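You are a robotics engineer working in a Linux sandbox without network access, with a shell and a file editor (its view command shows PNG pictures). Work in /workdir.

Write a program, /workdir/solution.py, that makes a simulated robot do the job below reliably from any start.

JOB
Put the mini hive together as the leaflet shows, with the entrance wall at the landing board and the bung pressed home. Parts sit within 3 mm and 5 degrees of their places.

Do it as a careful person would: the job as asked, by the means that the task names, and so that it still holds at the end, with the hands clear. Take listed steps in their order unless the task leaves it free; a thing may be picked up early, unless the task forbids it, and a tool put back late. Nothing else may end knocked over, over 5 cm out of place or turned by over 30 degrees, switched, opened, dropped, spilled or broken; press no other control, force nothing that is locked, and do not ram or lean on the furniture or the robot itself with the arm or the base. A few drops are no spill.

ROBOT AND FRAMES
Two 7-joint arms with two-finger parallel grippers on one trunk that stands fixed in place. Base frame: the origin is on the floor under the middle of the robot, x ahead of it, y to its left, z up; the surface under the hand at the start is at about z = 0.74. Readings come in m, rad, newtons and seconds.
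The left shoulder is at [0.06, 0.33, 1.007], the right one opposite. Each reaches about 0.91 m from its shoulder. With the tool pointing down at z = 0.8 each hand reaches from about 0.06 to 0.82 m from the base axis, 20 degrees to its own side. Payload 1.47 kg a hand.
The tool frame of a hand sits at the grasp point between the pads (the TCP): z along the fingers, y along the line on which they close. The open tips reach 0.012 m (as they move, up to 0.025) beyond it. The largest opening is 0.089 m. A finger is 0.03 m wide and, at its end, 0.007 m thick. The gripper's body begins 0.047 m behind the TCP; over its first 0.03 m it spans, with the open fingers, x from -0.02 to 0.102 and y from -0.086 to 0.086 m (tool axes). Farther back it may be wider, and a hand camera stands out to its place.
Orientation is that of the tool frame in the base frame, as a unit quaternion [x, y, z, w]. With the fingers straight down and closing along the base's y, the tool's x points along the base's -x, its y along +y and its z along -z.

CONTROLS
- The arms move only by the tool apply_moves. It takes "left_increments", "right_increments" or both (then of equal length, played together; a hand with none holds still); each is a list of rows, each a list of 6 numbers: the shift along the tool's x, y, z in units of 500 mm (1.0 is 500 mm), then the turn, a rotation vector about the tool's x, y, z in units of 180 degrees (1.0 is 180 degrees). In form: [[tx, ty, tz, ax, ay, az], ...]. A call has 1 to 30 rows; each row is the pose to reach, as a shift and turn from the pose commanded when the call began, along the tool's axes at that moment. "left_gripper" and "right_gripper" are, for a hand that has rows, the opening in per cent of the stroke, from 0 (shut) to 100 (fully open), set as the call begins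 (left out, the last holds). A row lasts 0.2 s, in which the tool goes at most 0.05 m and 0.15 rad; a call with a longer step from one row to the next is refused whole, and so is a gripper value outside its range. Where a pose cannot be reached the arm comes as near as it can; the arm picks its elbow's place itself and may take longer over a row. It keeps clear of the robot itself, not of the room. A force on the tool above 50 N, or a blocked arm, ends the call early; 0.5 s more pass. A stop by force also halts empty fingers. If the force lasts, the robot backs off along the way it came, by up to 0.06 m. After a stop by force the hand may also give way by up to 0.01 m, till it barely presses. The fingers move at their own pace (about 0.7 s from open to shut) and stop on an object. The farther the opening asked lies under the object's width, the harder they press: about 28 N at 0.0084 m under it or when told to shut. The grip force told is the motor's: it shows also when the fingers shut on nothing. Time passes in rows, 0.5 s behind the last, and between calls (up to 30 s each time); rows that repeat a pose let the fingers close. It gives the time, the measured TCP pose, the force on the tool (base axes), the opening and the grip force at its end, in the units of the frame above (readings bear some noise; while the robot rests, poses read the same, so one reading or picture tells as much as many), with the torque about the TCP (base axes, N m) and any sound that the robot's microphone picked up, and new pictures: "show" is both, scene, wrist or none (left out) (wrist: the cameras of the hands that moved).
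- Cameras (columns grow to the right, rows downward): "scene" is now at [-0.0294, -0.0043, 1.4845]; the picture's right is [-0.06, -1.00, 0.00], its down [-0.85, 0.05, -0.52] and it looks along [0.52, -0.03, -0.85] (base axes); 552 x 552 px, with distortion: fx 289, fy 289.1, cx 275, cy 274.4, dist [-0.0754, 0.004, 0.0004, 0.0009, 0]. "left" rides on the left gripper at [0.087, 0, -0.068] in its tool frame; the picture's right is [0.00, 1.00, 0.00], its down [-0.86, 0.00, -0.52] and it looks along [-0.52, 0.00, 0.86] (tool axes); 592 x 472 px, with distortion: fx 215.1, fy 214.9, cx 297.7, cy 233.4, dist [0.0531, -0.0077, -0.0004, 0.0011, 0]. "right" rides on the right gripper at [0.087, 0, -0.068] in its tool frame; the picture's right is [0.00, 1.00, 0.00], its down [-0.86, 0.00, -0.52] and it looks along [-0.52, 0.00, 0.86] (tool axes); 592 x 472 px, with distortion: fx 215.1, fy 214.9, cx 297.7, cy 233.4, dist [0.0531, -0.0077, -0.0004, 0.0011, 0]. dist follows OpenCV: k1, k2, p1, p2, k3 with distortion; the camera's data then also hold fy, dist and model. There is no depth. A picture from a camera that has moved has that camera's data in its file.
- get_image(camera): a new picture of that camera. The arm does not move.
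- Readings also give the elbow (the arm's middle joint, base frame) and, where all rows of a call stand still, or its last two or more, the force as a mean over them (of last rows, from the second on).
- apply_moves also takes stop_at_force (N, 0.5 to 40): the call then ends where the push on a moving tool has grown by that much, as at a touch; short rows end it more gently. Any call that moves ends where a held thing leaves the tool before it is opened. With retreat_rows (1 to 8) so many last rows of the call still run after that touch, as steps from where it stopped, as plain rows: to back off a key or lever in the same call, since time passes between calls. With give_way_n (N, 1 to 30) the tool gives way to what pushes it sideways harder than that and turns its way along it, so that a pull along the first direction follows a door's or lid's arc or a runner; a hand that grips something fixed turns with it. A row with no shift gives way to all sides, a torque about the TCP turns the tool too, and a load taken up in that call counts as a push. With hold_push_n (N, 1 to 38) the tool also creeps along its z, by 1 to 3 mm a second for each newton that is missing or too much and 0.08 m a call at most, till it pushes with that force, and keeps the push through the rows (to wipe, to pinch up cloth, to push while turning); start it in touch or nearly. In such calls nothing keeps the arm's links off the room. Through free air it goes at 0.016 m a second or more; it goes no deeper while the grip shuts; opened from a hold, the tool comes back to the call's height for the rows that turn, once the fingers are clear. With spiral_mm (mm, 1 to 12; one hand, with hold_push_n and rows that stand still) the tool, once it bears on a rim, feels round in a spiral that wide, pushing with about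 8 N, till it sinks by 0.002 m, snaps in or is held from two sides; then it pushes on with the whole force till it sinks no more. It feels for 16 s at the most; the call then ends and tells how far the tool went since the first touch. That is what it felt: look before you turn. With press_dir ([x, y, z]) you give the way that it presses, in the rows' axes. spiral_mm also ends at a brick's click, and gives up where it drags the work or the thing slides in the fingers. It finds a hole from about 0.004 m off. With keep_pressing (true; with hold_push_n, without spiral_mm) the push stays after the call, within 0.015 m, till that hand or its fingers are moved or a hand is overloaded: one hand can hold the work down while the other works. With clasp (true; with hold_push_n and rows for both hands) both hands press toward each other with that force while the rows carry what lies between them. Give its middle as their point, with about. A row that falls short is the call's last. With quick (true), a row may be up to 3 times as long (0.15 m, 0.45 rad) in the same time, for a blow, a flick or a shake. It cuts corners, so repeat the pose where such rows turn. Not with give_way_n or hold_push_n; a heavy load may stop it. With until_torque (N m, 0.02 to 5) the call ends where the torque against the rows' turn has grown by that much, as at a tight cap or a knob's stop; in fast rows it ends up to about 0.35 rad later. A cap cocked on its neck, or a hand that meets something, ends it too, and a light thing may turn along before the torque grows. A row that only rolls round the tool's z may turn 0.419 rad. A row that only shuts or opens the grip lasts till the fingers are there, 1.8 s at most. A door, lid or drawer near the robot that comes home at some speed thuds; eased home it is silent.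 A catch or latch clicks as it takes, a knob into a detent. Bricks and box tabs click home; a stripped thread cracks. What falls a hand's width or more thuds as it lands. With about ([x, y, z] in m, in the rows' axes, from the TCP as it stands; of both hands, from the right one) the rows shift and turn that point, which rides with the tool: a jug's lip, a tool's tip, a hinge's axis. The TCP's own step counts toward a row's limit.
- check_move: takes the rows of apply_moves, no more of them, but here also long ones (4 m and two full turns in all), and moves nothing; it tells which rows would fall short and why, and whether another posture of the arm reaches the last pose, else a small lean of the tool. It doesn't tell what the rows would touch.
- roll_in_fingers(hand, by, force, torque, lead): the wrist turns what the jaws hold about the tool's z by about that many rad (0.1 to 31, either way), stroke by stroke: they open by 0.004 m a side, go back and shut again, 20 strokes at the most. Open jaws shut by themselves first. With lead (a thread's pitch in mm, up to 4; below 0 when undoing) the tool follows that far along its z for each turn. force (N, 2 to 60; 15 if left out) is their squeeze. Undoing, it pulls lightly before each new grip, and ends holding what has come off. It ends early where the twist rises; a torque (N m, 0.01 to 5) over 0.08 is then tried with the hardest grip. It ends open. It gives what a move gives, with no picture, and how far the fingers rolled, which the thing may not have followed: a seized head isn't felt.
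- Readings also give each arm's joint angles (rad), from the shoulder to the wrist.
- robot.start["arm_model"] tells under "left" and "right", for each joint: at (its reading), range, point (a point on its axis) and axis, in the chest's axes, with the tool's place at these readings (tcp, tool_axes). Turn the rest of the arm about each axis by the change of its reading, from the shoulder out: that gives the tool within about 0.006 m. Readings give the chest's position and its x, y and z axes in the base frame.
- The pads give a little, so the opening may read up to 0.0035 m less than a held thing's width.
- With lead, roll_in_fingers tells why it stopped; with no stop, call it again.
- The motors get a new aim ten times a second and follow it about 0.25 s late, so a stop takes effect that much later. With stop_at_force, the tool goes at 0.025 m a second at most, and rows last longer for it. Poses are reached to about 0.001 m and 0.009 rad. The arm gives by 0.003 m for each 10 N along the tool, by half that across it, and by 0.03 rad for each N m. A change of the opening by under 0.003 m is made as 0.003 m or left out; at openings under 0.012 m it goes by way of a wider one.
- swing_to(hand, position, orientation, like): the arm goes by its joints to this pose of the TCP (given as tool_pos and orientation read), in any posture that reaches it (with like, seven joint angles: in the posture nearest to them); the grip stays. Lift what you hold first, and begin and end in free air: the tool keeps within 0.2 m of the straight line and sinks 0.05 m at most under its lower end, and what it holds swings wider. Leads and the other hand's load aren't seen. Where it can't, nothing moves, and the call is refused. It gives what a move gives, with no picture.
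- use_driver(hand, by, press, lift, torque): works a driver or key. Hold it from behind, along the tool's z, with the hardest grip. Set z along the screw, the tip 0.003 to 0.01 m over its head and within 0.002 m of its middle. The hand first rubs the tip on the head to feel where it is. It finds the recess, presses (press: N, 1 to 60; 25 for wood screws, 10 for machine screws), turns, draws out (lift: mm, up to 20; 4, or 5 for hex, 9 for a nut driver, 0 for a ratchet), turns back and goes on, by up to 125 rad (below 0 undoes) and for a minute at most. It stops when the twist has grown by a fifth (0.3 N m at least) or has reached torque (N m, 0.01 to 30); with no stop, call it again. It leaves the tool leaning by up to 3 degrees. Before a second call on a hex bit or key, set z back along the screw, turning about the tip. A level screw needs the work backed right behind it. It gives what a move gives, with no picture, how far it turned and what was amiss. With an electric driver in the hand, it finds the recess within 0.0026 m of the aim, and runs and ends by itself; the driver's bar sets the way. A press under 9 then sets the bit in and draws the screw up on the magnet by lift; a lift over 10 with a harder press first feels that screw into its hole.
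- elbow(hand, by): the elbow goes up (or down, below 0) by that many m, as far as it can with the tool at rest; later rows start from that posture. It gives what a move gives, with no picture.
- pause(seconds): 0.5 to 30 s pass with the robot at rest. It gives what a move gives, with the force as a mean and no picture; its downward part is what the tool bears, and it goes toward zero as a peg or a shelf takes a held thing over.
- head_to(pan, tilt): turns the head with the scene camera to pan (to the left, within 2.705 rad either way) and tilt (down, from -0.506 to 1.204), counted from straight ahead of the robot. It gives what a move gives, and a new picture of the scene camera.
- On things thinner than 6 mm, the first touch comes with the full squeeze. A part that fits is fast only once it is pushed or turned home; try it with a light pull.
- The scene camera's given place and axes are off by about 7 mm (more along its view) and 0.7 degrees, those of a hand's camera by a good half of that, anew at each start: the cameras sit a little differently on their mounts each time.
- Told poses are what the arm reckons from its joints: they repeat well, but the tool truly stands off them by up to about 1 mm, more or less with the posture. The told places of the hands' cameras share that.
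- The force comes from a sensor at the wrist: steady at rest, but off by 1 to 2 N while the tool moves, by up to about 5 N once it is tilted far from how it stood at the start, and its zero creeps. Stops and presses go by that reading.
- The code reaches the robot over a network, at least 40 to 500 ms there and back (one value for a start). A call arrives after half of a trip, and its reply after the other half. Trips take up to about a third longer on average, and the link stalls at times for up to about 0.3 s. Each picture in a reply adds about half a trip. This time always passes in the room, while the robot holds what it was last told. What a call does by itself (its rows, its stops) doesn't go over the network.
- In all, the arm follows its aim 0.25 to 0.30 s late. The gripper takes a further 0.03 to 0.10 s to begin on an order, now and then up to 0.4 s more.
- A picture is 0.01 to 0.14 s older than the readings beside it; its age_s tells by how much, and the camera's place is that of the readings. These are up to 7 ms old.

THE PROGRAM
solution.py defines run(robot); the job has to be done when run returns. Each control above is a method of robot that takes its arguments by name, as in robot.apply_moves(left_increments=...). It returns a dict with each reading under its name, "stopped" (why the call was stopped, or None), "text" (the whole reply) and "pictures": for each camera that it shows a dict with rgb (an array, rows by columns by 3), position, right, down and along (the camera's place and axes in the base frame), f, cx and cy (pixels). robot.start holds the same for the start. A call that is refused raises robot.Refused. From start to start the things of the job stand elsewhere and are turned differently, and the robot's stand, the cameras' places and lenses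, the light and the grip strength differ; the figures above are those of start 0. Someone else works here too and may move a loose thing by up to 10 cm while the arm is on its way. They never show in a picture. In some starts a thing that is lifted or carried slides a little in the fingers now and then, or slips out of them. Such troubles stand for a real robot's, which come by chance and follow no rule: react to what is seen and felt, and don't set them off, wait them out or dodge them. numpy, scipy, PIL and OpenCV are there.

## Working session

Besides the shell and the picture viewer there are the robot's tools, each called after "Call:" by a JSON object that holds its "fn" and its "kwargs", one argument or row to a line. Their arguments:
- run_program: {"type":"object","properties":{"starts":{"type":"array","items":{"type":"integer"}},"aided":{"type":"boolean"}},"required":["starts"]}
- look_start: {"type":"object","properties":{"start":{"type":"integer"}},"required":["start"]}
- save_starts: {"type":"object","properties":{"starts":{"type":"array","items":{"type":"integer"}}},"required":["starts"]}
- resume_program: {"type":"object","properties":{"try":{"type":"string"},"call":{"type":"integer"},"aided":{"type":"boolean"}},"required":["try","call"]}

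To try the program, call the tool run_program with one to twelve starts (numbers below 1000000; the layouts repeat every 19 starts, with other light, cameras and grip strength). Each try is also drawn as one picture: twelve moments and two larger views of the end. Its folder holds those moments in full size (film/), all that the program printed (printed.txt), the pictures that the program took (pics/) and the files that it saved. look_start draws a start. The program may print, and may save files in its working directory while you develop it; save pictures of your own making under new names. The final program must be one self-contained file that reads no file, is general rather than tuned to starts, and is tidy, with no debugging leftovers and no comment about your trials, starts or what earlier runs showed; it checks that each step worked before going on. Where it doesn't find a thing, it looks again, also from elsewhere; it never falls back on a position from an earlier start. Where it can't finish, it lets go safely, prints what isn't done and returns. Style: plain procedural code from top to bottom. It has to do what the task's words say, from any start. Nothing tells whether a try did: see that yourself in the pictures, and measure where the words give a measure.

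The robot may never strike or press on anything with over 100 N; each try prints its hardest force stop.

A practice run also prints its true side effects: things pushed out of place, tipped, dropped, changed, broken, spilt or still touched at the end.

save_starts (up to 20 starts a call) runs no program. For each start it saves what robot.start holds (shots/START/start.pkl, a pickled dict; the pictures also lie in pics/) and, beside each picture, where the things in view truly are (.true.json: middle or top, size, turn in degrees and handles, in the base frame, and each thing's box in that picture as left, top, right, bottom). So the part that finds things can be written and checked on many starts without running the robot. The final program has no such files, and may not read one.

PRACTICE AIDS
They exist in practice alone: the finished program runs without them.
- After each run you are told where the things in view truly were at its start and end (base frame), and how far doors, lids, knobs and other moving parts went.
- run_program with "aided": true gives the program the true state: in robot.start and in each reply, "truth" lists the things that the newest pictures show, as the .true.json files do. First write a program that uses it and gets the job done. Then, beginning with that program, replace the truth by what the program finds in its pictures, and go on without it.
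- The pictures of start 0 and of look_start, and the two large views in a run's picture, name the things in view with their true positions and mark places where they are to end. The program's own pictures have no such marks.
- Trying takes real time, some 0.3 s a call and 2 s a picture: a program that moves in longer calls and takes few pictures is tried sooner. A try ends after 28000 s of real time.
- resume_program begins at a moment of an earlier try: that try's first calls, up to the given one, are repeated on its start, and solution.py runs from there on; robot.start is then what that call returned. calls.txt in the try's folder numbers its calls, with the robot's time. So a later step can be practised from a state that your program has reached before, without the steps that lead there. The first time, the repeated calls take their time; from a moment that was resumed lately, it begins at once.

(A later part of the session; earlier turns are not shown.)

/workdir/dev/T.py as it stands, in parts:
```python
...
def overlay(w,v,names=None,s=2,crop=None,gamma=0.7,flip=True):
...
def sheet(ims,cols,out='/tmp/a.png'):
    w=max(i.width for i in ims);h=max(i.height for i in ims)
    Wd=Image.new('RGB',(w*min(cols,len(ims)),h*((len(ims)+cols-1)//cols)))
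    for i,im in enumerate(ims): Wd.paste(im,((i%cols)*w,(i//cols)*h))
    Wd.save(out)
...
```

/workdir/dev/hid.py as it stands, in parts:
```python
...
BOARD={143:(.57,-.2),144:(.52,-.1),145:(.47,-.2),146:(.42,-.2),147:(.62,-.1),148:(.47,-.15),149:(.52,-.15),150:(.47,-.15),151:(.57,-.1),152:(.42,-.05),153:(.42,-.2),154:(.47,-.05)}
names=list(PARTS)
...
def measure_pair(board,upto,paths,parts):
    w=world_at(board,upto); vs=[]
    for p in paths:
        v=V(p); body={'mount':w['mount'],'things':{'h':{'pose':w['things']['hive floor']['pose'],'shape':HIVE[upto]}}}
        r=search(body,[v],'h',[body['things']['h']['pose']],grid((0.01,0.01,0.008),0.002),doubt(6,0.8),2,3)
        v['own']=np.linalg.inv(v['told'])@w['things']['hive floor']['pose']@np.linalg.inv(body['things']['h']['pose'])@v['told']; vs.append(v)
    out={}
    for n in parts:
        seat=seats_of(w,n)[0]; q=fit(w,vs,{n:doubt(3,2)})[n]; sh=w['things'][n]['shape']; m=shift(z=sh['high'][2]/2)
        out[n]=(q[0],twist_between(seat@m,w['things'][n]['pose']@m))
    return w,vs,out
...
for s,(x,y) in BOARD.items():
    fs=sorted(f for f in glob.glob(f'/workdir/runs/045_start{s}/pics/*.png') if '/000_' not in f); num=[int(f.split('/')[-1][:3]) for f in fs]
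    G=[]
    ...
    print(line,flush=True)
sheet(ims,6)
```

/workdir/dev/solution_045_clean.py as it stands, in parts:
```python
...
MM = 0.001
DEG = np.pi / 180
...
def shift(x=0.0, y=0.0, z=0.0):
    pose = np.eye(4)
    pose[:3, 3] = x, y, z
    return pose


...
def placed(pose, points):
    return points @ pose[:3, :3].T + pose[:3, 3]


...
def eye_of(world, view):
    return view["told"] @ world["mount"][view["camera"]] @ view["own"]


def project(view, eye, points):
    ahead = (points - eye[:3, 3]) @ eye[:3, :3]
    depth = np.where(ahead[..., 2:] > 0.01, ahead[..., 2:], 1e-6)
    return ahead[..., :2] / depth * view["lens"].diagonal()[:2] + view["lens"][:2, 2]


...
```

```bash
cd /workdir; cat dev/acc.py; export OMP_NUM_THREADS=1 OPENBLAS_NUM_THREADS=1; python dev/acc.py 040 2>&1 | tail -40
```

```text
# true errors of installed parts against the true hive floor (aided runs; truth is rounded to 1 mm)
import sys,glob,pickle,collections
import numpy as np
np.set_printoptions(precision=1,suppress=True,linewidth=170)
S={'entrance wall':[(-58,0,74.5)],'plain long wall':[(58,0,74.5)],'short wall':[(0,92,74.5),(0,-92,74.5)],'entrance gate':[(-79.1,0,42)],'wax frame':[(0,y,77) for y in (64,32,0,-32)],'frame feeder':[(0,-64,77)],'crown board':[(0,0,138)],'cork bung':[(0,0,138)],'hive roof':[(0,0,156.5)]}
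E=collections.defaultdict(list)
for d in sorted(sum((glob.glob(f'/workdir/runs/{a}*') for a in sys.argv[1:]),[])):
    R=pickle.load(open(d+'/rec.pkl','rb')); last={}; hive=None
    for r in R:
        T=r['truth'] or []
        for t in T:
            if t['name']=='hive floor': hive=np.array(t['centre'])*1e3+(19.1,0,-63.5); hy=t['yaw']
        for t in T:
            if t['name'] in S and hive is not None:
                for k,s in enumerate(S[t['name']]):
                    e=np.array(t['centre'])*1e3-hive-s
                    if np.linalg.norm(e)<12: last[t['name'],k]=np.r_[e,(t['yaw']-hy+90)%180-90,t.get('tilt',0)]
    for (n,k),e in last.items(): E[n].append(e)
    print(d.split('/')[-1],len(last),' '.join('%s%s'%(n.split()[-1],last[n,0][:3]) for n in ('crown board','cork bung','hive roof') if (n,0) in last),'worst %.1f'%max(np.linalg.norm(e[:3]) for e in last.values()))
for n,v in E.items():
    v=np.array(v); print('%-16s'%n,len(v),'mean',v.mean(0),'sd',v.std(0),'max',abs(v).max(0))
040_start131 13 board[0.9 1.  0.5] bung[0.9 1.  0.5] roof[-0.1  1.   0. ] worst 1.4
040_start132 13 board[0.9 1.  0.5] bung[0.9 1.  0.5] roof[-0.1  0.   0. ] worst 1.5
040_start133 13 board[-0.1 -1.   0.5] bung[-0.1 -1.   0.5] roof[-0.1  0.   0. ] worst 2.1
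040_start134 13 board[-0.1  1.   0.5] bung[-0.1  1.   0.5] roof[ 0.9 -1.   0. ] worst 2.1
040_start135 13 board[-0.1  0.   0.5] bung[-0.1  0.   0.5] roof[-0.1  0.   0. ] worst 2.2
040_start136 13 board[0.9 1.  0.5] bung[0.9 1.  0.5] roof[0.9 0.  0. ] worst 2.0
040_start137 13 board[0.9 1.  0.5] bung[0.9 1.  0.5] roof[-1.1  2.   0. ] worst 2.3
040_start138 3  worst 1.0
040_start139 13 board[0.9 1.  0.5] bung[0.9 1.  0.5] roof[-0.1  1.   0. ] worst 2.3
040_start140 13 board[ 0.9 -1.   0.5] bung[ 0.9 -1.   0.5] roof[-0.1  0.   0. ] worst 2.1
040_start141 13 board[0.9 1.  0.5] bung[0.9 1.  0.5] roof[-0.1  1.   0. ] worst 1.4
040_start142 13 board[ 0.9 -1.   0.5] bung[ 0.9 -1.   0.5] roof[-0.1  1.   0. ] worst 1.4
entrance wall    12 mean [0.5 0.5 0.  0.  0. ] sd [0.5 0.5 0.  0.  0. ] max [0.9 1.  0.  0.  0. ]
plain long wall  12 mean [-0.1  0.9  0.   0.   0. ] sd [0.  0.3 0.  0.  0. ] max [0.1 1.  0.  0.  0. ]
short wall       23 mean [0.2 0.5 0.  0.  7.8] sd [ 0.7  0.5  0.   0.  36.7] max [  1.9   1.    0.    0.  180. ]
entrance gate    11 mean [-0.  -0.4  0.5  0.   0. ] sd [0.4 0.5 0.  0.  0. ] max [1.  1.  0.5 0.  0. ]
wax frame        44 mean [-0.1  1.1  0.5  0.1  0. ] sd [0.5 0.6 0.  0.3 0. ] max [1.1 2.  0.5 1.  0. ]
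frame feeder     11 mean [0.5 0.2 0.5 0.2 0. ] sd [0.8 0.4 0.  0.4 0. ] max [1.9 1.  0.5 1.  0. ]
crown board      11 mean [0.6 0.4 0.5 0.2 0. ] sd [0.4 0.9 0.  0.4 0. ] max [0.9 1.  0.5 1.  0. ]
cork bung        11 mean [0.6 0.4 0.5 5.9 0. ] sd [ 0.4  0.9  0.  59.8  0. ] max [ 0.9  1.   0.5 82.   0. ]
hive roof        11 mean [-0.   0.5  0.   0.   0. ] sd [0.5 0.8 0.  0.  0. ] max [1.1 2.  0.  0.  0. ]
```

```bash
cd /workdir/dev; export OMP_NUM_THREADS=1 OPENBLAS_NUM_THREADS=1; sed -e "s/^BOARD=.*/BOARD={131:(.47,-.15),132:(.57,-.1),133:(.42,-.05),134:(.42,-.2),135:(.47,-.05),136:(.42,-.2),137:(.57,-.15),139:(.42,-.2),140:(.52,-.2),141:(.47,-.15),142:(.47,-.2)}/" -e "s/045_start/040_start/" hid.py > hid40.py; ls /workdir/runs/040_start131/pics | wc -l; ls /workdir/runs/045_start143/pics | wc -l; timeout 550 python hid40.py
```

```text
244
246
131 frame q0.88 2.3mm 0.8° frame q0.92 2.9mm 1.3° frame q0.84 2.4mm 1.0° frame q0.76 0.4mm 0.3° feede q0.86 0.2mm 0.6° board q0.84 1.6mm 0.3° bung q0.80 1.0mm 0.4°
132 frame q0.91 2.1mm 1.2° frame q0.92 2.6mm 1.4° frame q0.83 1.9mm 0.8° frame q0.80 0.8mm 0.7° feede q0.87 0.3mm 0.4° board q0.85 2.1mm 0.3° bung q0.82 0.8mm 0.3°
133 frame q0.89 2.8mm 1.7° frame q0.91 3.2mm 2.6° frame q0.83 2.2mm 1.5° frame q0.69 2.0mm 1.0° feede q0.82 0.6mm 0.7° board q0.81 1.3mm 0.5° bung q0.66 0.5mm 0.1°
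134 frame q0.92 2.3mm 1.6° frame q0.95 2.8mm 1.8° frame q0.85 1.3mm 0.7° frame q0.80 0.5mm 0.5° feede q0.87 0.3mm 0.7° board q0.28 2.6mm 1.6° bung q0.06 2.6mm 1.5°
135 frame q0.88 2.7mm 1.5° frame q0.93 3.0mm 2.0° frame q0.88 1.6mm 1.4° frame q0.75 1.7mm 0.5° feede q0.85 0.5mm 0.3° board q0.84 1.1mm 0.3° bung q0.79 0.6mm 0.5°
136 frame q0.88 2.2mm 0.9° frame q0.91 2.5mm 1.4° frame q0.83 2.3mm 0.9° frame q0.76 0.8mm 0.4° feede q0.88 0.8mm 0.2° board q0.90 1.7mm 0.3° bung q0.71 0.7mm 0.6°
137 frame q0.89 0.7mm 1.0° frame q0.93 0.8mm 0.9° frame q0.83 1.5mm 0.8° frame q0.84 0.7mm 0.9° feede q0.87 1.4mm 0.8° board q0.83 1.6mm 0.3° bung q0.76 0.6mm 0.3°
139 frame q0.86 2.4mm 1.8° frame q0.91 3.0mm 2.5° frame q0.85 2.3mm 1.8° frame q0.77 0.8mm 1.3° feede q0.84 0.7mm 0.6° board q0.80 1.3mm 0.3° bung q0.61 0.4mm 0.7°
140 frame q0.85 2.0mm 0.8° frame q0.87 2.5mm 1.1° frame q0.87 2.5mm 1.4° frame q0.74 1.8mm 0.4° feede q0.85 0.6mm 0.5° board q0.84 2.0mm 0.5° bung q0.77 0.7mm 0.4°
141 frame q0.90 2.9mm 2.3° frame q0.93 2.6mm 2.8° frame q0.77 1.8mm 1.6° frame q0.74 0.8mm 1.8° feede q0.84 0.7mm 0.6° board q0.81 1.5mm 0.4° bung q0.75 0.8mm 0.4°
142 frame q0.92 1.1mm 0.7° frame q0.84 2.7mm 0.8° frame q0.83 2.2mm 0.8° frame q0.81 0.9mm 0.3° feede q0.87 0.8mm 0.6° board q0.85 1.9mm 0.2° bung q0.74 0.5mm 0.1°
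```

```bash
cd /workdir; grep -n "def doubt" -A14 solution.py; grep -n "^PARTS" -A22 solution.py; grep -n "def fit" -A45 solution.py | head -90; cat dev/T.py
```

```text
99:def doubt(mm, degrees, pivot=np.eye(4)):
100-    """How far a pose may be off along and about the axes of a pivot on it, as an inverse covariance."""
101-    back = pivot[:3, :3].T
102-    lever = np.block([[back, back @ np.cross(np.eye(3), pivot[:3, 3]).T], [np.zeros((3, 3)), back]])
103-    sizes = np.r_[np.broadcast_to(mm, 3) * MM, np.broadcast_to(degrees, 3) * DEG]
104-    return lever.T @ np.diag(1 / sizes ** 2) @ lever
105-
106-
107-# ---------------------------------------------------------------- solids and shapes
108-
109-def solid(corners, plain=False):
110-    """A convex solid. A plain one hides and blocks things, but its edges are not looked for."""
111-    corners = np.array(corners, float) * MM
112-    planes = np.unique(ConvexHull(corners).equations.round(7) + 0.0, axis=0)
113-    return {"corners": corners, "planes": planes, "plain": plain}
258:PARTS = {
259-    "entrance wall": ("entrance wall", (50, 235), (-62, 0, 22)),
260-    "plain long wall": ("plain long wall", (130, 235), (62, 0, 22)),
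261-    "first short wall": ("short wall", (90, 361), (0, -92, 22)),
262-    "second short wall": ("short wall", (90, 413), (0, 92, 22)),
263-    "entrance gate": ("entrance gate", (-125, 40), (-78.7, 0, 22)),
264-    "first wax frame": ("wax frame", (-95, 405), (0, 64, 30)),
265-    "second wax frame": ("wax frame", (-95, 349), (0, 32, 30)),
266-    "third wax frame": ("wax frame", (-95, 293), (0, 0, 30)),
267-    "fourth wax frame": ("wax frame", (-95, 237), (0, -32, 30)),
268-    "frame feeder": ("frame feeder", (-95, 181), (0, -64, 30)),
269-    "crown board": ("crown board", None, (0, 0, 127)),
270-    "cork bung": ("cork bung", None, (0, 0, 128.5)),
271-    "hive roof": ("hive roof", None, (0, 0, 115)),
272-}
273-# The side of a long wall's x on which its ledge stands out.
274-LEDGES = {"entrance wall": 1, "plain long wall": -1}
275-COVERS = ("hive roof", "crown board", "cork bung")
276-# kind: the least and greatest hue and the least vividness of its paint, and the middle and half size of what is painted
277-YELLOW, GREEN = (28, 52, 0.86), (60, 160, 0.4)
278-PAINTS = {
279-    "entrance wall": (YELLOW, (0, 0, 52.5), (5, 85.6, 52.5)),
280-    "plain long wall": (YELLOW, (0, 0, 52.5), (5, 85.6, 52.5)),
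445:def fit(world, views, doubts, reaches=(5, 3), mounts=(), drifts=()):
446-    """Move the things named in doubts, each within its doubt, till their edges lie on the pictures'.
447-
448-    The seats of the cameras named in mounts are found too, and the own error of each (view, doubt) in drifts.
449-    Returns, per thing, the share of its visible edges that the pictures bear out, and their amount.
450-    """
451-    unknowns = [(world["things"][name], "pose", firm) for name, firm in doubts.items()]
452-    slot = {name: k for k, name in enumerate(doubts)}
453-    for camera in mounts:
454-        slot[camera] = len(unknowns)
455-        unknowns.append((world["mount"], camera, doubt(5, 0.6)))
456-    for view, firm in drifts:
457-        slot[id(view)] = len(unknowns)
458-        unknowns.append((view, "own", firm))
459-    first = [holder[key].copy() if key == "pose" else np.eye(4) for holder, key, _ in unknowns]
460-    firmness = block_diag(*[firm for _, _, firm in unknowns])
461-    for reach in reaches:
462-        matches = [m for m in (measure(world, v, name, reach) for v in views for name in doubts) if m]
463-        for width in np.geomspace(reach * 0.7, max(reach * 0.25, 0.7), 5):
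464-            normal = firmness.copy()
465-            pull = -firmness @ np.concatenate([twist_between(a, holder[key]) for a, (holder, key, _) in zip(first, unknowns)])
466-            for match in matches:
467-                off, weight, points, slope = misfit(world, match, width)
468-                rows, slots = [twist_slope(world["things"][match["name"]]["pose"], points, slope)], [slot[match["name"]]]
469-                for key in (match["view"]["camera"], id(match["view"])):
470-                    if key in slot:
471-                        rows.append(-twist_slope(eye_of(world, match["view"]), points, slope))
472-                        slots.append(slot[key])
473-                rows, index = np.hstack(rows), np.concatenate([6 * k + np.arange(6) for k in slots])
474-                weighted = rows * (weight * match["share"] / width ** 2)[:, None]
475-                normal[np.ix_(index, index)] += weighted.T @ rows
476-                pull[index] += weighted.T @ off
477-            for (holder, key, _), step in zip(unknowns, np.linalg.solve(normal, pull).reshape(-1, 6)):
478-                holder[key] = holder[key] @ twist_pose(step)
479-    found, total = dict.fromkeys(doubts, 0.0), dict.fromkeys(doubts, 0.0)
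480-    for match in matches:
481-        found[match["name"]] += misfit(world, match, 1.5)[1] @ match["share"]
482-        total[match["name"]] += match["share"].sum()
483-    return {name: (found[name] / max(total[name], 1.0), total[name]) for name in doubts}
484-
485-
486-# ---------------------------------------------------------------- searching
487-
488-def borne_out(rating, share=0.55, amount=8):
489-    return rating[0] > share and rating[1] > amount
490-
--
542:def fits_from(world, views, name, poses, firm, reach):
543-    """Fit a thing from each of these poses; gives the ratings with the poses that came of it."""
544-    thing, results = world["things"][name], []
545-    for pose in poses:
546-        thing["pose"] = pose
547-        results.append((fit(world, views, {name: firm}, (reach, 3))[name], thing["pose"]))
548-    return results
549-
550-
551-def search(world, views, name, poses, shifts, firm, tolerance=2, count=4):
552-    """Put a thing at the pose that fits the pictures best; returns how well it fits, as fit does."""
553-    likely = likely_poses(world, views, name, poses, shifts, tolerance, count)
554-    results = fits_from(world, views, name, likely, firm, 2 * tolerance + 1)
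555-    rating, world["things"][name]["pose"] = max(results, key=lambda r: r[0][0] * r[0][1] / (r[0][1] + 15))
556-    return rating
557-
558-
559-def paint_map(world, view, name):
560-    """Above 0 where a picture shows a part's paint, below 0 where it does not, and 0 where that tells nothing."""
561-    if PARTS[name][0] not in PAINTS:
562-        return np.zeros(view["inside"].shape)
563-    paint, eye = PAINTS[PARTS[name][0]][0], eye_of(world, view)
564-    hue, saturation, value = cv2.split(cv2.cvtColor(cv2.GaussianBlur(view["image"] / 255, (0, 0), 1), cv2.COLOR_RGB2HSV))
565-    rows, cols = np.mgrid[1:hue.shape[0]:3, 1:hue.shape[1]:3]
566-    ends = placed(eye, np.stack([cols, rows, np.ones_like(cols)], -1).reshape(-1, 3) @ np.linalg.inv(view["lens"]).T)
567-    unlike = ["hive floor"] + [other for other, (kind, _, _) in PARTS.items() if kind not in PAINTS or PAINTS[kind][0] != paint]
568-    covered, taken = (cv2.resize(hidden(eye[:3, 3], ends, bodies_of(world, ["board", name] + left_out) + view["blockers"])
569-                                 .reshape(rows.shape).astype(np.float32), hue.shape[::-1]) > 0 for left_out in ([], unlike))
570-    painted = (hue > paint[0]) & (hue < paint[1]) & (saturation + 0.2 * value > paint[2])
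571-    return np.where(painted, 1.0 * ~taken, -0.6 * ~covered) * view["inside"]
572-
573-
574-def box_faces(middle, half):
575-    """Points all over a box, and the outward area that each stands for."""
576-    points, areas = [], []
577-    for axis, side in itertools.product(np.eye(3), (-1, 1)):
578-        counts = np.where((axis > 0) | (half == half.min()), 1, 5)
579-        face = np.array(list(itertools.product(*((2 * np.arange(n) + 1) / n - 1 for n in counts)))) + side * axis
580-        points += list(middle + face * half)
581-        areas += [4 * side * axis * half.prod() / half / len(face)] * len(face)
582-    return np.array(points), np.array(areas)
583-
584-
import glob,json,sys,pickle,time
import numpy as np
exec(''.join(open(f).read() for f in sorted(glob.glob('/workdir/src/*.py'))))
from cam import load
from PIL import Image, ImageDraw
np.set_printoptions(precision=2,suppress=True,linewidth=170)
CAMT=np.eye(4); CAMT[:3,:3]=np.array([[0,1,0],[-0.8557,0,-0.5175],[-0.5175,0,0.8557]]).T; CAMT[:3,3]=0.087,0,-0.068
def V(path,opening=0.0888):
    cam=path.split('_')[-1][:-4]; v=new_view(load(path),cam); v['path']=path
    if cam!='scene': v['blockers']=[(gripper_solids(opening),v['told']@np.linalg.inv(CAMT))]
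    return v
def W0(start):
    t={x['name']:x for x in json.load(open(f'/workdir/shots/{start%19}/pics/000_scene.true.json'))['things']}
    b=shift(*t['mini hive work board']['centre'][:2],0.75)
    th={'board':b,'hive floor':b@JIG}
    w={'things':{k:{'shape':SHAPES[k],'pose':p} for k,p in th.items()},'mount':{c:np.eye(4) for c in ('left','right','scene')},'truth':t}
    for n,(kind,h,_) in PARTS.items():
        p=b@shift(h[0]*MM,h[1]*MM,0) if h else shift(*t[n]['centre'][:2],t[n]['foot_top_z'][0])@turn(Z*(t[n]['yaw']+90)*DEG)
        w['things'][n]={'shape':SHAPES[kind],'pose':p}
    return w
def overlay(w,v,names=None,s=2,crop=None,gamma=0.7,flip=True):
    im=(255*(v['image']/255)**gamma).astype(np.uint8); H,Wd=im.shape[:2]
    I=Image.fromarray(im).resize((Wd*s,H*s),Image.BICUBIC); d=ImageDraw.Draw(I)
    for n in names or w['things']:
        m=measure(w,v,n,3)
        if not m: continue
        off,wt,P,_=misfit(w,m,1.5); uv=(project(v,eye_of(w,v),P)+0.5)*s-0.5
        for (x,y),k in zip(uv,wt): d.rectangle([x-0.5,y-0.5,x+0.5,y+0.5],fill=(0,255,255) if k>0.4 else (255,0,0))
    if crop: I=I.crop([c*s for c in crop])
    return I.rotate(180) if flip and v['camera']!='scene' else I
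def sheet(ims,cols,out='/tmp/a.png'):
    w=max(i.width for i in ims);h=max(i.height for i in ims)
    Wd=Image.new('RGB',(w*min(cols,len(ims)),h*((len(ims)+cols-1)//cols)))
    for i,im in enumerate(ims): Wd.paste(im,((i%cols)*w,(i//cols)*h))
    Wd.save(out)
def tw(a,b): t=twist_between(a,b); return np.r_[t[:3]/MM,t[3:]/DEG]
def rectify(w,v,pose,o,ax,ay,nx,ny,s=10,g=0.7):
    u,t=np.meshgrid(np.arange(nx*s)/s,np.arange(ny*s)/s); P=(np.array(o)+u[...,None]*ax+t[...,None]*ay)*MM
    px=project(v,eye_of(w,v),placed(pose,P)).astype(np.float32); im=cv2.remap(v['image'],px[...,0],px[...,1],cv2.INTER_CUBIC).clip(0,255)
    I=Image.fromarray((255*(im/im.max())**g).astype(np.uint8)); d=ImageDraw.Draw(I)
    for k in range(0,nx): d.line([k*s,0,k*s,16 if k%10==0 else 9 if k%5==0 else 4],fill='red')
    for k in range(0,ny): d.line([0,k*s,16 if k%10==0 else 9 if k%5==0 else 4,k*s],fill='red')
    return I
```

```bash
cd /workdir; sed -n 1,260p solution.py
```

```text
"""Put the mini hive together in the leaflet's order.

Every part is known as a set of convex solids. The program finds the parts by fitting the edges of
these models to its pictures, plans each grasp for reach and clearance, lines the held part up with
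the hive by sight, sets it in by feel and looks again before it goes on.

Shapes are written in mm, everything else is in m, rad and N. Poses are 4 x 4 matrices.
"""
import contextlib
import itertools

import cv2
import numpy as np
from scipy.linalg import block_diag
from scipy.spatial import ConvexHull
from scipy.spatial.transform import Rotation

MM = 0.001
DEG = np.pi / 180
X, Y, Z = np.eye(3)


# ---------------------------------------------------------------- poses

def shift(x=0.0, y=0.0, z=0.0):
    pose = np.eye(4)
    pose[:3, 3] = x, y, z
    return pose


def turn(rotvec):
    pose = np.eye(4)
    pose[:3, :3] = Rotation.from_rotvec(rotvec).as_matrix()
    return pose


def twist_pose(twist):
    return shift(*twist[:3]) @ turn(twist[3:])


def twist_between(a, b):
    """The shift and turn from pose a to pose b, in a's axes."""
    step = np.linalg.inv(a) @ b
    return np.r_[step[:3, 3], Rotation.from_matrix(step[:3, :3]).as_rotvec()]


def pose_errors(starts, ends):
    """The shifts and turns from many poses to as many others, along and about the base's axes."""
    turns = Rotation.from_matrix(ends[:, :3, :3] @ starts[:, :3, :3].transpose(0, 2, 1)).as_rotvec()
    return np.c_[ends[:, :3, 3] - starts[:, :3, 3], turns]


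def error_between(a, b):
    return pose_errors(a[None], b[None])[0]


def swivels(start, ends):
    """The angles by which many poses are turned from one."""
    return np.linalg.norm(pose_errors(np.tile(start, (len(ends), 1, 1)), ends)[:, 3:], axis=1)


def apart(a, b, mm, degrees):
    errors = error_between(a, b)
    return np.linalg.norm(errors[:3]) > mm * MM or np.linalg.norm(errors[3:]) > degrees * DEG


def nudged(pose, errors):
    """The pose shifted along the base's axes, and turned about them on the spot."""
    out = turn(errors[3:]) @ pose
    out[:3, 3] = pose[:3, 3] + errors[:3]
    return out


def placed(pose, points):
    return points @ pose[:3, :3].T + pose[:3, 3]


def raised(pose, height):
    return shift(z=height) @ pose


def at_height(pose, height):
    return raised(pose, height - pose[2, 3])


def upright(pose, height):
    """The pose without its tilt, at this height."""
    return shift(*pose[:2, 3], height) @ turn(Z * np.arctan2(pose[1, 0], pose[0, 0]))


def tilted(pose):
    return pose[2, 2] < np.cos(1.5 * DEG)


def unit(v):
    return v / np.maximum(np.linalg.norm(v, axis=-1, keepdims=True), 1e-12)


def doubt(mm, degrees, pivot=np.eye(4)):
    """How far a pose may be off along and about the axes of a pivot on it, as an inverse covariance."""
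    back = pivot[:3, :3].T
    lever = np.block([[back, back @ np.cross(np.eye(3), pivot[:3, 3]).T], [np.zeros((3, 3)), back]])
    sizes = np.r_[np.broadcast_to(mm, 3) * MM, np.broadcast_to(degrees, 3) * DEG]
    return lever.T @ np.diag(1 / sizes ** 2) @ lever


# ---------------------------------------------------------------- solids and shapes

def solid(corners, plain=False):
    """A convex solid. A plain one hides and blocks things, but its edges are not looked for."""
    corners = np.array(corners, float) * MM
    planes = np.unique(ConvexHull(corners).equations.round(7) + 0.0, axis=0)
    return {"corners": corners, "planes": planes, "plain": plain}


def box(xs, ys, zs, plain=False):
    return solid(list(itertools.product(xs, ys, zs)), plain)


def both(half):
    return -half, half


def drum(rings):
    """A body of revolution from (radius, height) pairs."""
    angles = np.arange(24) * 15 * DEG
    return solid([(r * np.cos(a), r * np.sin(a), z) for r, z in rings for a in angles])


def corners_of(solids):
    return np.concatenate([s["corners"] for s in solids])


def gap_to(solids, points):
    """Roughly the distance of each point from the solids; below 0 inside."""
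    columns = points.reshape(-1, 3).T
    gaps = np.min([(s["planes"][:, :3] @ columns + s["planes"][:, 3:]).max(0) for s in solids], axis=0)
    return gaps.reshape(points.shape[:-1])


def edges_of(body, spacing):
    """Rows of point, direction and the two face normals along a solid's edges."""
    planes, corners = body["planes"], body["corners"]
    on_plane = abs(corners @ planes[:, :3].T + planes[:, 3]) < 1e-6
    rows = []
    for i, j in itertools.combinations(range(len(planes)), 2):
        ends = corners[on_plane[:, i] & on_plane[:, j]]
        if len(ends) == 2:
            count = int(np.ceil(np.linalg.norm(ends[1] - ends[0]) / spacing))
            for part in (np.arange(count) + 0.5) / count:
                rows.append([ends[0] + part * (ends[1] - ends[0]), unit(ends[1] - ends[0]), planes[i, :3], planes[j, :3]])
    return np.array(rows)


def shape(solids, marks=()):
    """Solids with the edges that a picture can show: outer ones, and the rims of marks and holes."""
    edges = [edges_of(s, 2.5 * MM) for s in solids if not s["plain"]]
    edges = np.concatenate(edges) if edges else np.zeros((0, 4, 3))
    point, first, second = edges[:, 0], edges[:, 2], edges[:, 3]
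    into_first = unit(first * (first * second).sum(1, keepdims=True) - second)
    into_second = unit(second * (first * second).sum(1, keepdims=True) - first)
    keep = np.ones(len(edges), bool)
    if len(edges):
        for probe in (first + into_first, second + into_second):
            keep &= gap_to(solids, point + 0.15 * MM * probe) > 0
    rows = [edges[keep]]
    for outline, normal in marks:
        outline = np.array(outline, float) * MM
        for a, b in zip(outline, np.roll(outline, -1, axis=0)):
            count = int(np.ceil(np.linalg.norm(b - a) / (2.5 * MM)))
            rows.append([[a + (k + 0.5) / count * (b - a), unit(b - a), normal, normal] for k in range(count)])
    corners = corners_of(solids)
    return {"solids": solids, "edges": np.concatenate(rows), "low": corners.min(0), "high": corners.max(0)}


# ---------------------------------------------------------------- the kit
# Each part stands on z = 0 of its own frame, turned as it sits in the hive: x points from the
# landing board to the back wall.

def board_shape():
    """The work board with the rails of its holders and of the floor's jig."""
    rails = [box((-130, -120), (2, 78), (0, 11))]
    for s in (-1, 1):
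        rails += [box((x + 5.6 * s, x + 14 * s), ys, (0, 16)) for x in (50, 130) for ys in ((165, 195), (275, 305))]
        rails += [box((50, 130), (y + 5.6 * s, y + 14 * s), (0, 16)) for y in (361, 413)]
        rails += [box((-125, -65), (y + 12 * s, y + 18 * s), (0, 10)) for y in range(181, 406, 56)]
        rails += [box((20, 120), (104.5 * s, 114 * s), (0, 8)), box((70 + 74.5 * s, 70 + 82 * s), both(70), (0, 8))]
    return shape([box(both(180), both(440), (-10, 0))] + [{**rail, "plain": True} for rail in rails])


def floor_shape():
    solids = [box(both(73.8), both(103.8), (0, 22)), box((-112, -73.8), both(54.7), (12, 22))]
    for sx, sy in itertools.product((-1, 1), repeat=2):
        for xs, ys in (((67.6, 73.8), (80.2, 103.8)), ((50.2, 67.6), (97.6, 103.8)),
                       ((56.4, 67.6), (86.4, 97.6)), ((50.2, 56.4), (80.2, 86.4))):
            solids.append(box(sx * np.array(xs), sy * np.array(ys), (22, 127)))
    for sy in (-1, 1):
        for xs, ys in (((-84.6, -81.6), (28.6, 39.6)), ((-76.6, -73.6), (28.6, 39.6)), ((-81.6, -76.6), (35.8, 39.6))):
            solids.append(box(xs, sy * np.array(ys), (22, 40)))
    return shape(solids)


def long_wall_shape(inward):
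    notch = 14 if inward > 0 else 0
    solids = [box(both(5), both(85.6), (notch, 105)), box((5 * inward, 13 * inward), both(78.5), (79, 90))]
    solids += [box(both(5), (25.5 * sy, 85.6 * sy), (0, notch)) for sy in (-1, 1) if notch]
    for low, high in ((8.8, 23.2), (40.8, 55.2), (72.8, 78.5)):
        for sy in (-1, 1):
            base = itertools.product((5 * inward, 13 * inward), (sy * low, sy * high), (90, 94))
            top = itertools.product((7.5 * inward, 10.5 * inward), (sy * (low + 2.5), sy * (high - 2.5)), (98,))
            solids.append(solid([*base, *top], plain=True))
    badge = [(-5, 24 * np.cos(a), 62 + 24 * np.sin(a)) for a in np.arange(6) * 60 * DEG]
    return shape(solids, [(badge, -X)] if inward > 0 else [])


def gate_shape():
    teeth = [box(both(2), (low * sy, high * sy), (0, 8)) for low, high in ((4, 8), (16, 20), (27, 35)) for sy in (-1, 1)]
    return shape([box(both(2), both(35), (8, 40))] + teeth)


def frame_shape():
    solids = [box(both(55.8), both(8), (82, 94)), box(both(38), both(2), (6, 82), plain=True),
              box(both(38), both(8), (0, 6), plain=True)]
    return shape(solids + [box((38 * sx, 44 * sx), both(10), (0, 82)) for sx in (-1, 1)])


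def feeder_shape():
    slots = [([(8 * sx, -4, 94), (36 * sx, -4, 94), (36 * sx, 4, 94), (8 * sx, 4, 94)], Z) for sx in (-1, 1)]
    return shape([box(both(55.8), both(8), (82, 94)), box(both(44), both(11), (0, 82))], slots)


def crown_shape():
    battens = [box(both(66.3), (42.4 * sy, 56 * sy), (8, 22)) for sy in (-1, 1)]
    hole = [(13.4 * np.cos(a), 13.4 * np.sin(a), 8) for a in np.arange(24) * 15 * DEG]
    return shape([box(both(72.4), both(102.4), (0, 8))] + battens, [(hole, Z)])


def roof_shape():
    slopes = [(x, y, z) for x, z in ((-85, 39), (-85, 41.5), (0, 68), (85, 41.5), (85, 39)) for y in both(118)]
    return shape([box(both(82.8), both(112.8), (0, 39)), solid(slopes), box(both(8), both(117.8), (64, 82))])


SHAPES = {
    "board": board_shape(),
    "hive floor": floor_shape(),
    "entrance wall": long_wall_shape(1),
    "plain long wall": long_wall_shape(-1),
    "short wall": shape([box(both(55.6), both(5), (0, 105))]),
    "entrance gate": gate_shape(),
    "wax frame": frame_shape(),
    "frame feeder": feeder_shape(),
    "crown board": crown_shape(),
    "cork bung": shape([drum(((18, 6.7), (18, 17.5), (16.5, 19))), drum(((11.7, 0), (13, 6.7)))]),
    "hive roof": roof_shape(),
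}

# name: kind, its holder on the work board (None for loose things), its place on the hive floor
PARTS = {
    "entrance wall": ("entrance wall", (50, 235), (-62, 0, 22)),
    "plain long wall": ("plain long wall", (130, 235), (62, 0, 22)),
```

```bash
cd /workdir/dev; export OMP_NUM_THREADS=1 OPENBLAS_NUM_THREADS=1; for v in hid hid40; do sed -e "s/doubt(3,2)/doubt(3,(0.2,0.2,2))/" -e "s/line+=' %s q%.2f %.1fmm %.1f°'%.*/line+=' %s%s'%(n.split()[-1][:2],np.round(t[:3]\/MM,1).tolist())/" -e "s#^sheet(ims,6)#sheet(ims,6,'/tmp/$v.png')#" $v.py > ${v}_t.py; (timeout 550 python ${v}_t.py > /tmp/$v.txt 2>&1 &) ; done; sleep 1; while pgrep -f "_t.py" >/dev/null; do sleep 3; done; echo "040 (truth known)"; cat /tmp/hid40.txt; echo 045; cat /tmp/hid.txt
```

```text
040 (truth known)
131 fr[0.4, 1.6, -0.2] fr[-0.2, 1.9, -0.1] fr[-0.2, 1.8, -0.2] fr[0.2, 0.3, 0.2] fe[0.1, 0.2, 0.3] bo[1.3, 0.8, -0.4] bu[-0.7, -0.4, 0.2]
132 fr[0.2, 1.2, 0.2] fr[-0.6, 1.5, 0.1] fr[-0.2, 1.4, 0.1] fr[0.2, 0.4, 0.1] fe[-0.1, -0.2, 0.3] bo[1.8, 1.1, -0.3] bu[-0.6, -0.3, 0.2]
133 fr[1.0, 1.1, 0.3] fr[0.5, 1.2, 0.1] fr[-0.2, 1.2, 0.1] fr[0.2, 1.3, 0.4] fe[0.5, -0.1, 0.3] bo[0.5, -1.2, -0.5] bu[-0.0, -0.3, -0.4]
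134 fr[0.3, 1.1, 0.2] fr[-0.4, 1.5, -0.0] fr[-0.7, 0.6, 0.3] fr[-0.4, -0.2, 0.1] fe[0.2, -0.3, 0.3] bo[1.4, -3.0, 0.1] bu[-1.1, 2.8, 0.5]
135 fr[0.3, 1.5, -0.0] fr[0.7, 1.6, -0.1] fr[-0.2, 0.5, -0.1] fr[-0.2, 1.4, 0.1] fe[-0.4, 0.1, 0.4] bo[0.6, -0.4, -0.8] bu[-0.4, -0.3, 0.2]
136 fr[0.3, 1.5, -0.1] fr[-0.6, 1.3, 0.4] fr[-0.1, 1.7, -0.1] fr[-0.5, 0.2, 0.3] fe[0.9, -0.0, 0.1] bo[1.6, 0.7, -0.2] bu[-0.7, -0.1, 0.2]
137 fr[-1.1, -1.1, 0.8] fr[-0.8, -1.0, 1.0] fr[-1.3, 0.5, 0.4] fr[-0.7, 0.1, 0.2] fe[-1.3, -0.4, 0.3] bo[1.6, 0.1, -0.0] bu[-0.6, -0.2, -0.1]
139 fr[-0.2, 0.8, 0.4] fr[-0.8, 0.9, 0.3] fr[0.0, 1.1, 0.2] fr[0.2, -0.4, 0.4] fe[0.8, -0.2, 0.3] bo[1.2, -0.1, -0.1] bu[-0.4, -0.1, -0.1]
140 fr[-0.5, 1.3, 0.2] fr[-0.3, 1.6, 0.2] fr[0.6, 1.5, 0.3] fr[0.5, 1.4, 0.5] fe[0.4, -0.1, 0.5] bo[1.8, -0.4, -0.6] bu[-0.6, -0.3, 0.2]
141 fr[-0.2, 1.0, 0.4] fr[0.0, 0.7, -0.1] fr[-0.3, 0.6, 0.2] fr[-0.2, -0.7, 0.3] fe[-0.1, -0.8, 0.4] bo[0.9, 1.0, -0.5] bu[-0.6, -0.4, 0.3]
142 fr[-1.1, -0.2, 0.6] fr[-2.7, -0.9, 1.2] fr[-0.3, 1.2, -0.0] fr[-1.1, -0.3, 0.1] fe[-0.5, -0.0, 0.2] bo[1.5, -1.1, -0.1] bu[-0.4, -0.1, -0.1]
045
143 fr[-0.2, 1.3, 0.2] fr[-0.9, 1.7, -0.1] fr[-0.2, 1.3, 0.1] fr[1.2, 1.1, 0.7] fe[1.0, 0.1, 0.6] bo[0.9, -0.0, 0.4] bu[-0.5, -0.1, -0.1]
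144 fr[0.1, 1.6, -0.0] fr[0.3, 1.8, -0.1] fr[-0.5, 1.6, 0.0] fr[0.4, 0.2, -0.0] fe[0.0, 0.3, 0.1] bo[1.6, 0.4, 0.3] bu[-0.4, -0.5, 0.2]
145 fr[0.1, 1.2, 0.0] fr[-0.2, 1.5, -0.1] fr[0.1, 1.4, -0.1] fr[0.2, -0.0, 0.2] fe[0.3, -0.3, 0.2] bo[1.1, 0.8, -0.5] bu[-0.4, -0.1, 0.2]
146 fr[0.3, 1.5, 0.2] fr[0.2, 1.7, 0.1] fr[0.4, 0.9, -0.1] fr[0.7, -0.2, 0.2] fe[0.2, -0.4, 0.2] bo[-0.2, -0.4, -0.5] bu[-0.9, -0.0, 0.3]
147 fr[0.8, 1.5, 0.3] fr[-0.6, 1.2, 0.9] fr[-0.3, 1.6, -0.1] fr[0.4, 0.2, 0.1] fe[-0.2, -0.2, -0.0] bo[0.5, -0.7, -0.9] bu[-0.0, 0.3, 0.3]
148 fr[0.4, 1.2, -0.1] fr[0.9, 1.6, -0.3] fr[-0.7, 1.4, 0.0] fr[0.5, -0.2, 0.1] fe[0.3, -0.3, 0.2] bo[0.8, -0.8, -0.8] bu[-0.3, -0.1, 0.1]
149 fr[0.6, 1.1, 0.1] fr[0.7, 1.2, -0.0] fr[-0.1, 1.1, 0.1] fr[0.5, -0.4, 0.2] fe[0.3, -0.4, 0.3] bo[-0.6, 0.4, 0.2] bu[-0.4, 0.3, -0.1]
150 fr[0.3, 1.5, 0.2] fr[0.3, 1.7, 0.1] fr[0.1, 1.3, 0.3] fr[-0.1, -0.2, 0.5] fe[0.6, 0.0, 0.4] bo[-0.6, -0.3, -1.0] bu[-0.4, -0.2, 0.1]
151 fr[0.1, 1.1, 0.0] fr[-0.3, 0.8, -0.1] fr[0.0, 0.8, 0.0] fr[-0.0, -0.5, 0.2] fe[0.2, -0.4, 0.1] bo[0.4, 1.5, -0.4] bu[-0.7, -0.3, 0.3]
152 fr[0.9, 1.7, 0.1] fr[0.8, 1.6, -0.1] fr[0.0, 1.7, 0.0] fr[-0.4, 1.5, 0.1] fe[0.4, -0.1, 0.3] bo[0.6, 0.9, -0.5] bu[-0.6, -0.1, 0.1]
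153 fr[0.0, 1.1, 0.3] fr[0.4, 1.0, -0.0] fr[-0.1, 1.2, -0.0] fr[-0.2, -0.3, 0.8] fe[0.2, -0.6, 0.4] bo[1.4, 0.3, -0.5] bu[-0.9, -0.4, 0.2]
154 fr[-0.1, 1.2, 0.3] fr[-0.2, 1.2, 0.4] fr[-0.1, 1.1, 0.1] fr[-0.1, 0.4, 0.7] fe[0.2, -0.4, 0.5] bo[-0.0, -2.3, -1.8] bu[-1.1, 0.2, -0.8]
```

```bash
cd /workdir/dev; export OMP_NUM_THREADS=1 OPENBLAS_NUM_THREADS=1; cat > c154.py <<'E'
src=open('hid.py').read().split('ims=[]')[0]; exec(src)
ims=[]
for s in (154,151):
    x,y=BOARD[s]
    fs=sorted(f for f in glob.glob(f'/workdir/runs/045_start{s}/pics/*.png') if '/000_' not in f); num=[int(f.split('/')[-1][:3]) for f in fs]
    G=[]
    for f,n in zip(fs,num):
        if G and len(G[-1])==1 and n-G[-1][0][1]<=2 and f.split('_')[-1]!=G[-1][0][0].split('_')[-1]: G[-1].append((f,n))
        else: G.append([(f,n)])
    checks=[[f for f,_ in g] for g,h in zip(G,G[1:]) if len(g)==2 and len(h)==1]
    for c in checks[-4:]:
        w,vs,out=measure_pair(shift(x,y,.75),12,c,names[10:11])
        print(s,[p.split('/')[-1] for p in c],{n:(round(q,2),np.round(t[:3]/MM,1).tolist(),np.round(t[3:]/DEG,1).tolist()) for n,(q,t) in out.items()})
    if s==154:
      for v in vs:
        c=project(v,eye_of(w,v),placed(w['things']['hive floor']['pose'],np.array([[0,0,.11]])))[0]
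        ims.append(overlay(w,v,['crown board','hive floor'],s=3,crop=(int(c[0])-110,int(c[1])-90,int(c[0])+110,int(c[1])+90)))
sheet(ims,2)
E
python c154.py
```

```text
154 ['404_right.png', '405_left.png'] {'crown board': (np.float64(0.79), [1.7, 0.8, -0.6], [0.4, 0.1, 0.3])}
154 ['419_right.png', '420_left.png'] {'crown board': (np.float64(0.7), [-1.8, 0.5, -0.3], [-0.3, -0.1, 1.0])}
154 ['478_right.png', '479_left.png'] {'crown board': (np.float64(0.87), [3.4, -0.0, -0.5], [0.2, 0.2, 0.4])}
154 ['500_right.png', '501_left.png'] {'crown board': (np.float64(0.69), [0.0, -2.4, -1.9], [-0.5, 0.4, 0.1])}
151 ['332_left.png', '333_right.png'] {'crown board': (np.float64(0.46), [-1.0, 1.3, -2.5], [-0.9, 0.8, -0.6])}
151 ['361_left.png', '362_right.png'] {'crown board': (np.float64(0.42), [-2.3, -0.2, 1.6], [-0.5, -0.9, -0.4])}
151 ['412_right.png', '413_left.png'] {'crown board': (np.float64(0.86), [-0.2, 1.2, -0.5], [0.1, 0.3, 0.2])}
151 ['457_right.png', '458_left.png'] {'crown board': (np.float64(0.86), [0.4, 1.5, -0.4], [0.1, 0.3, 0.2])}
```

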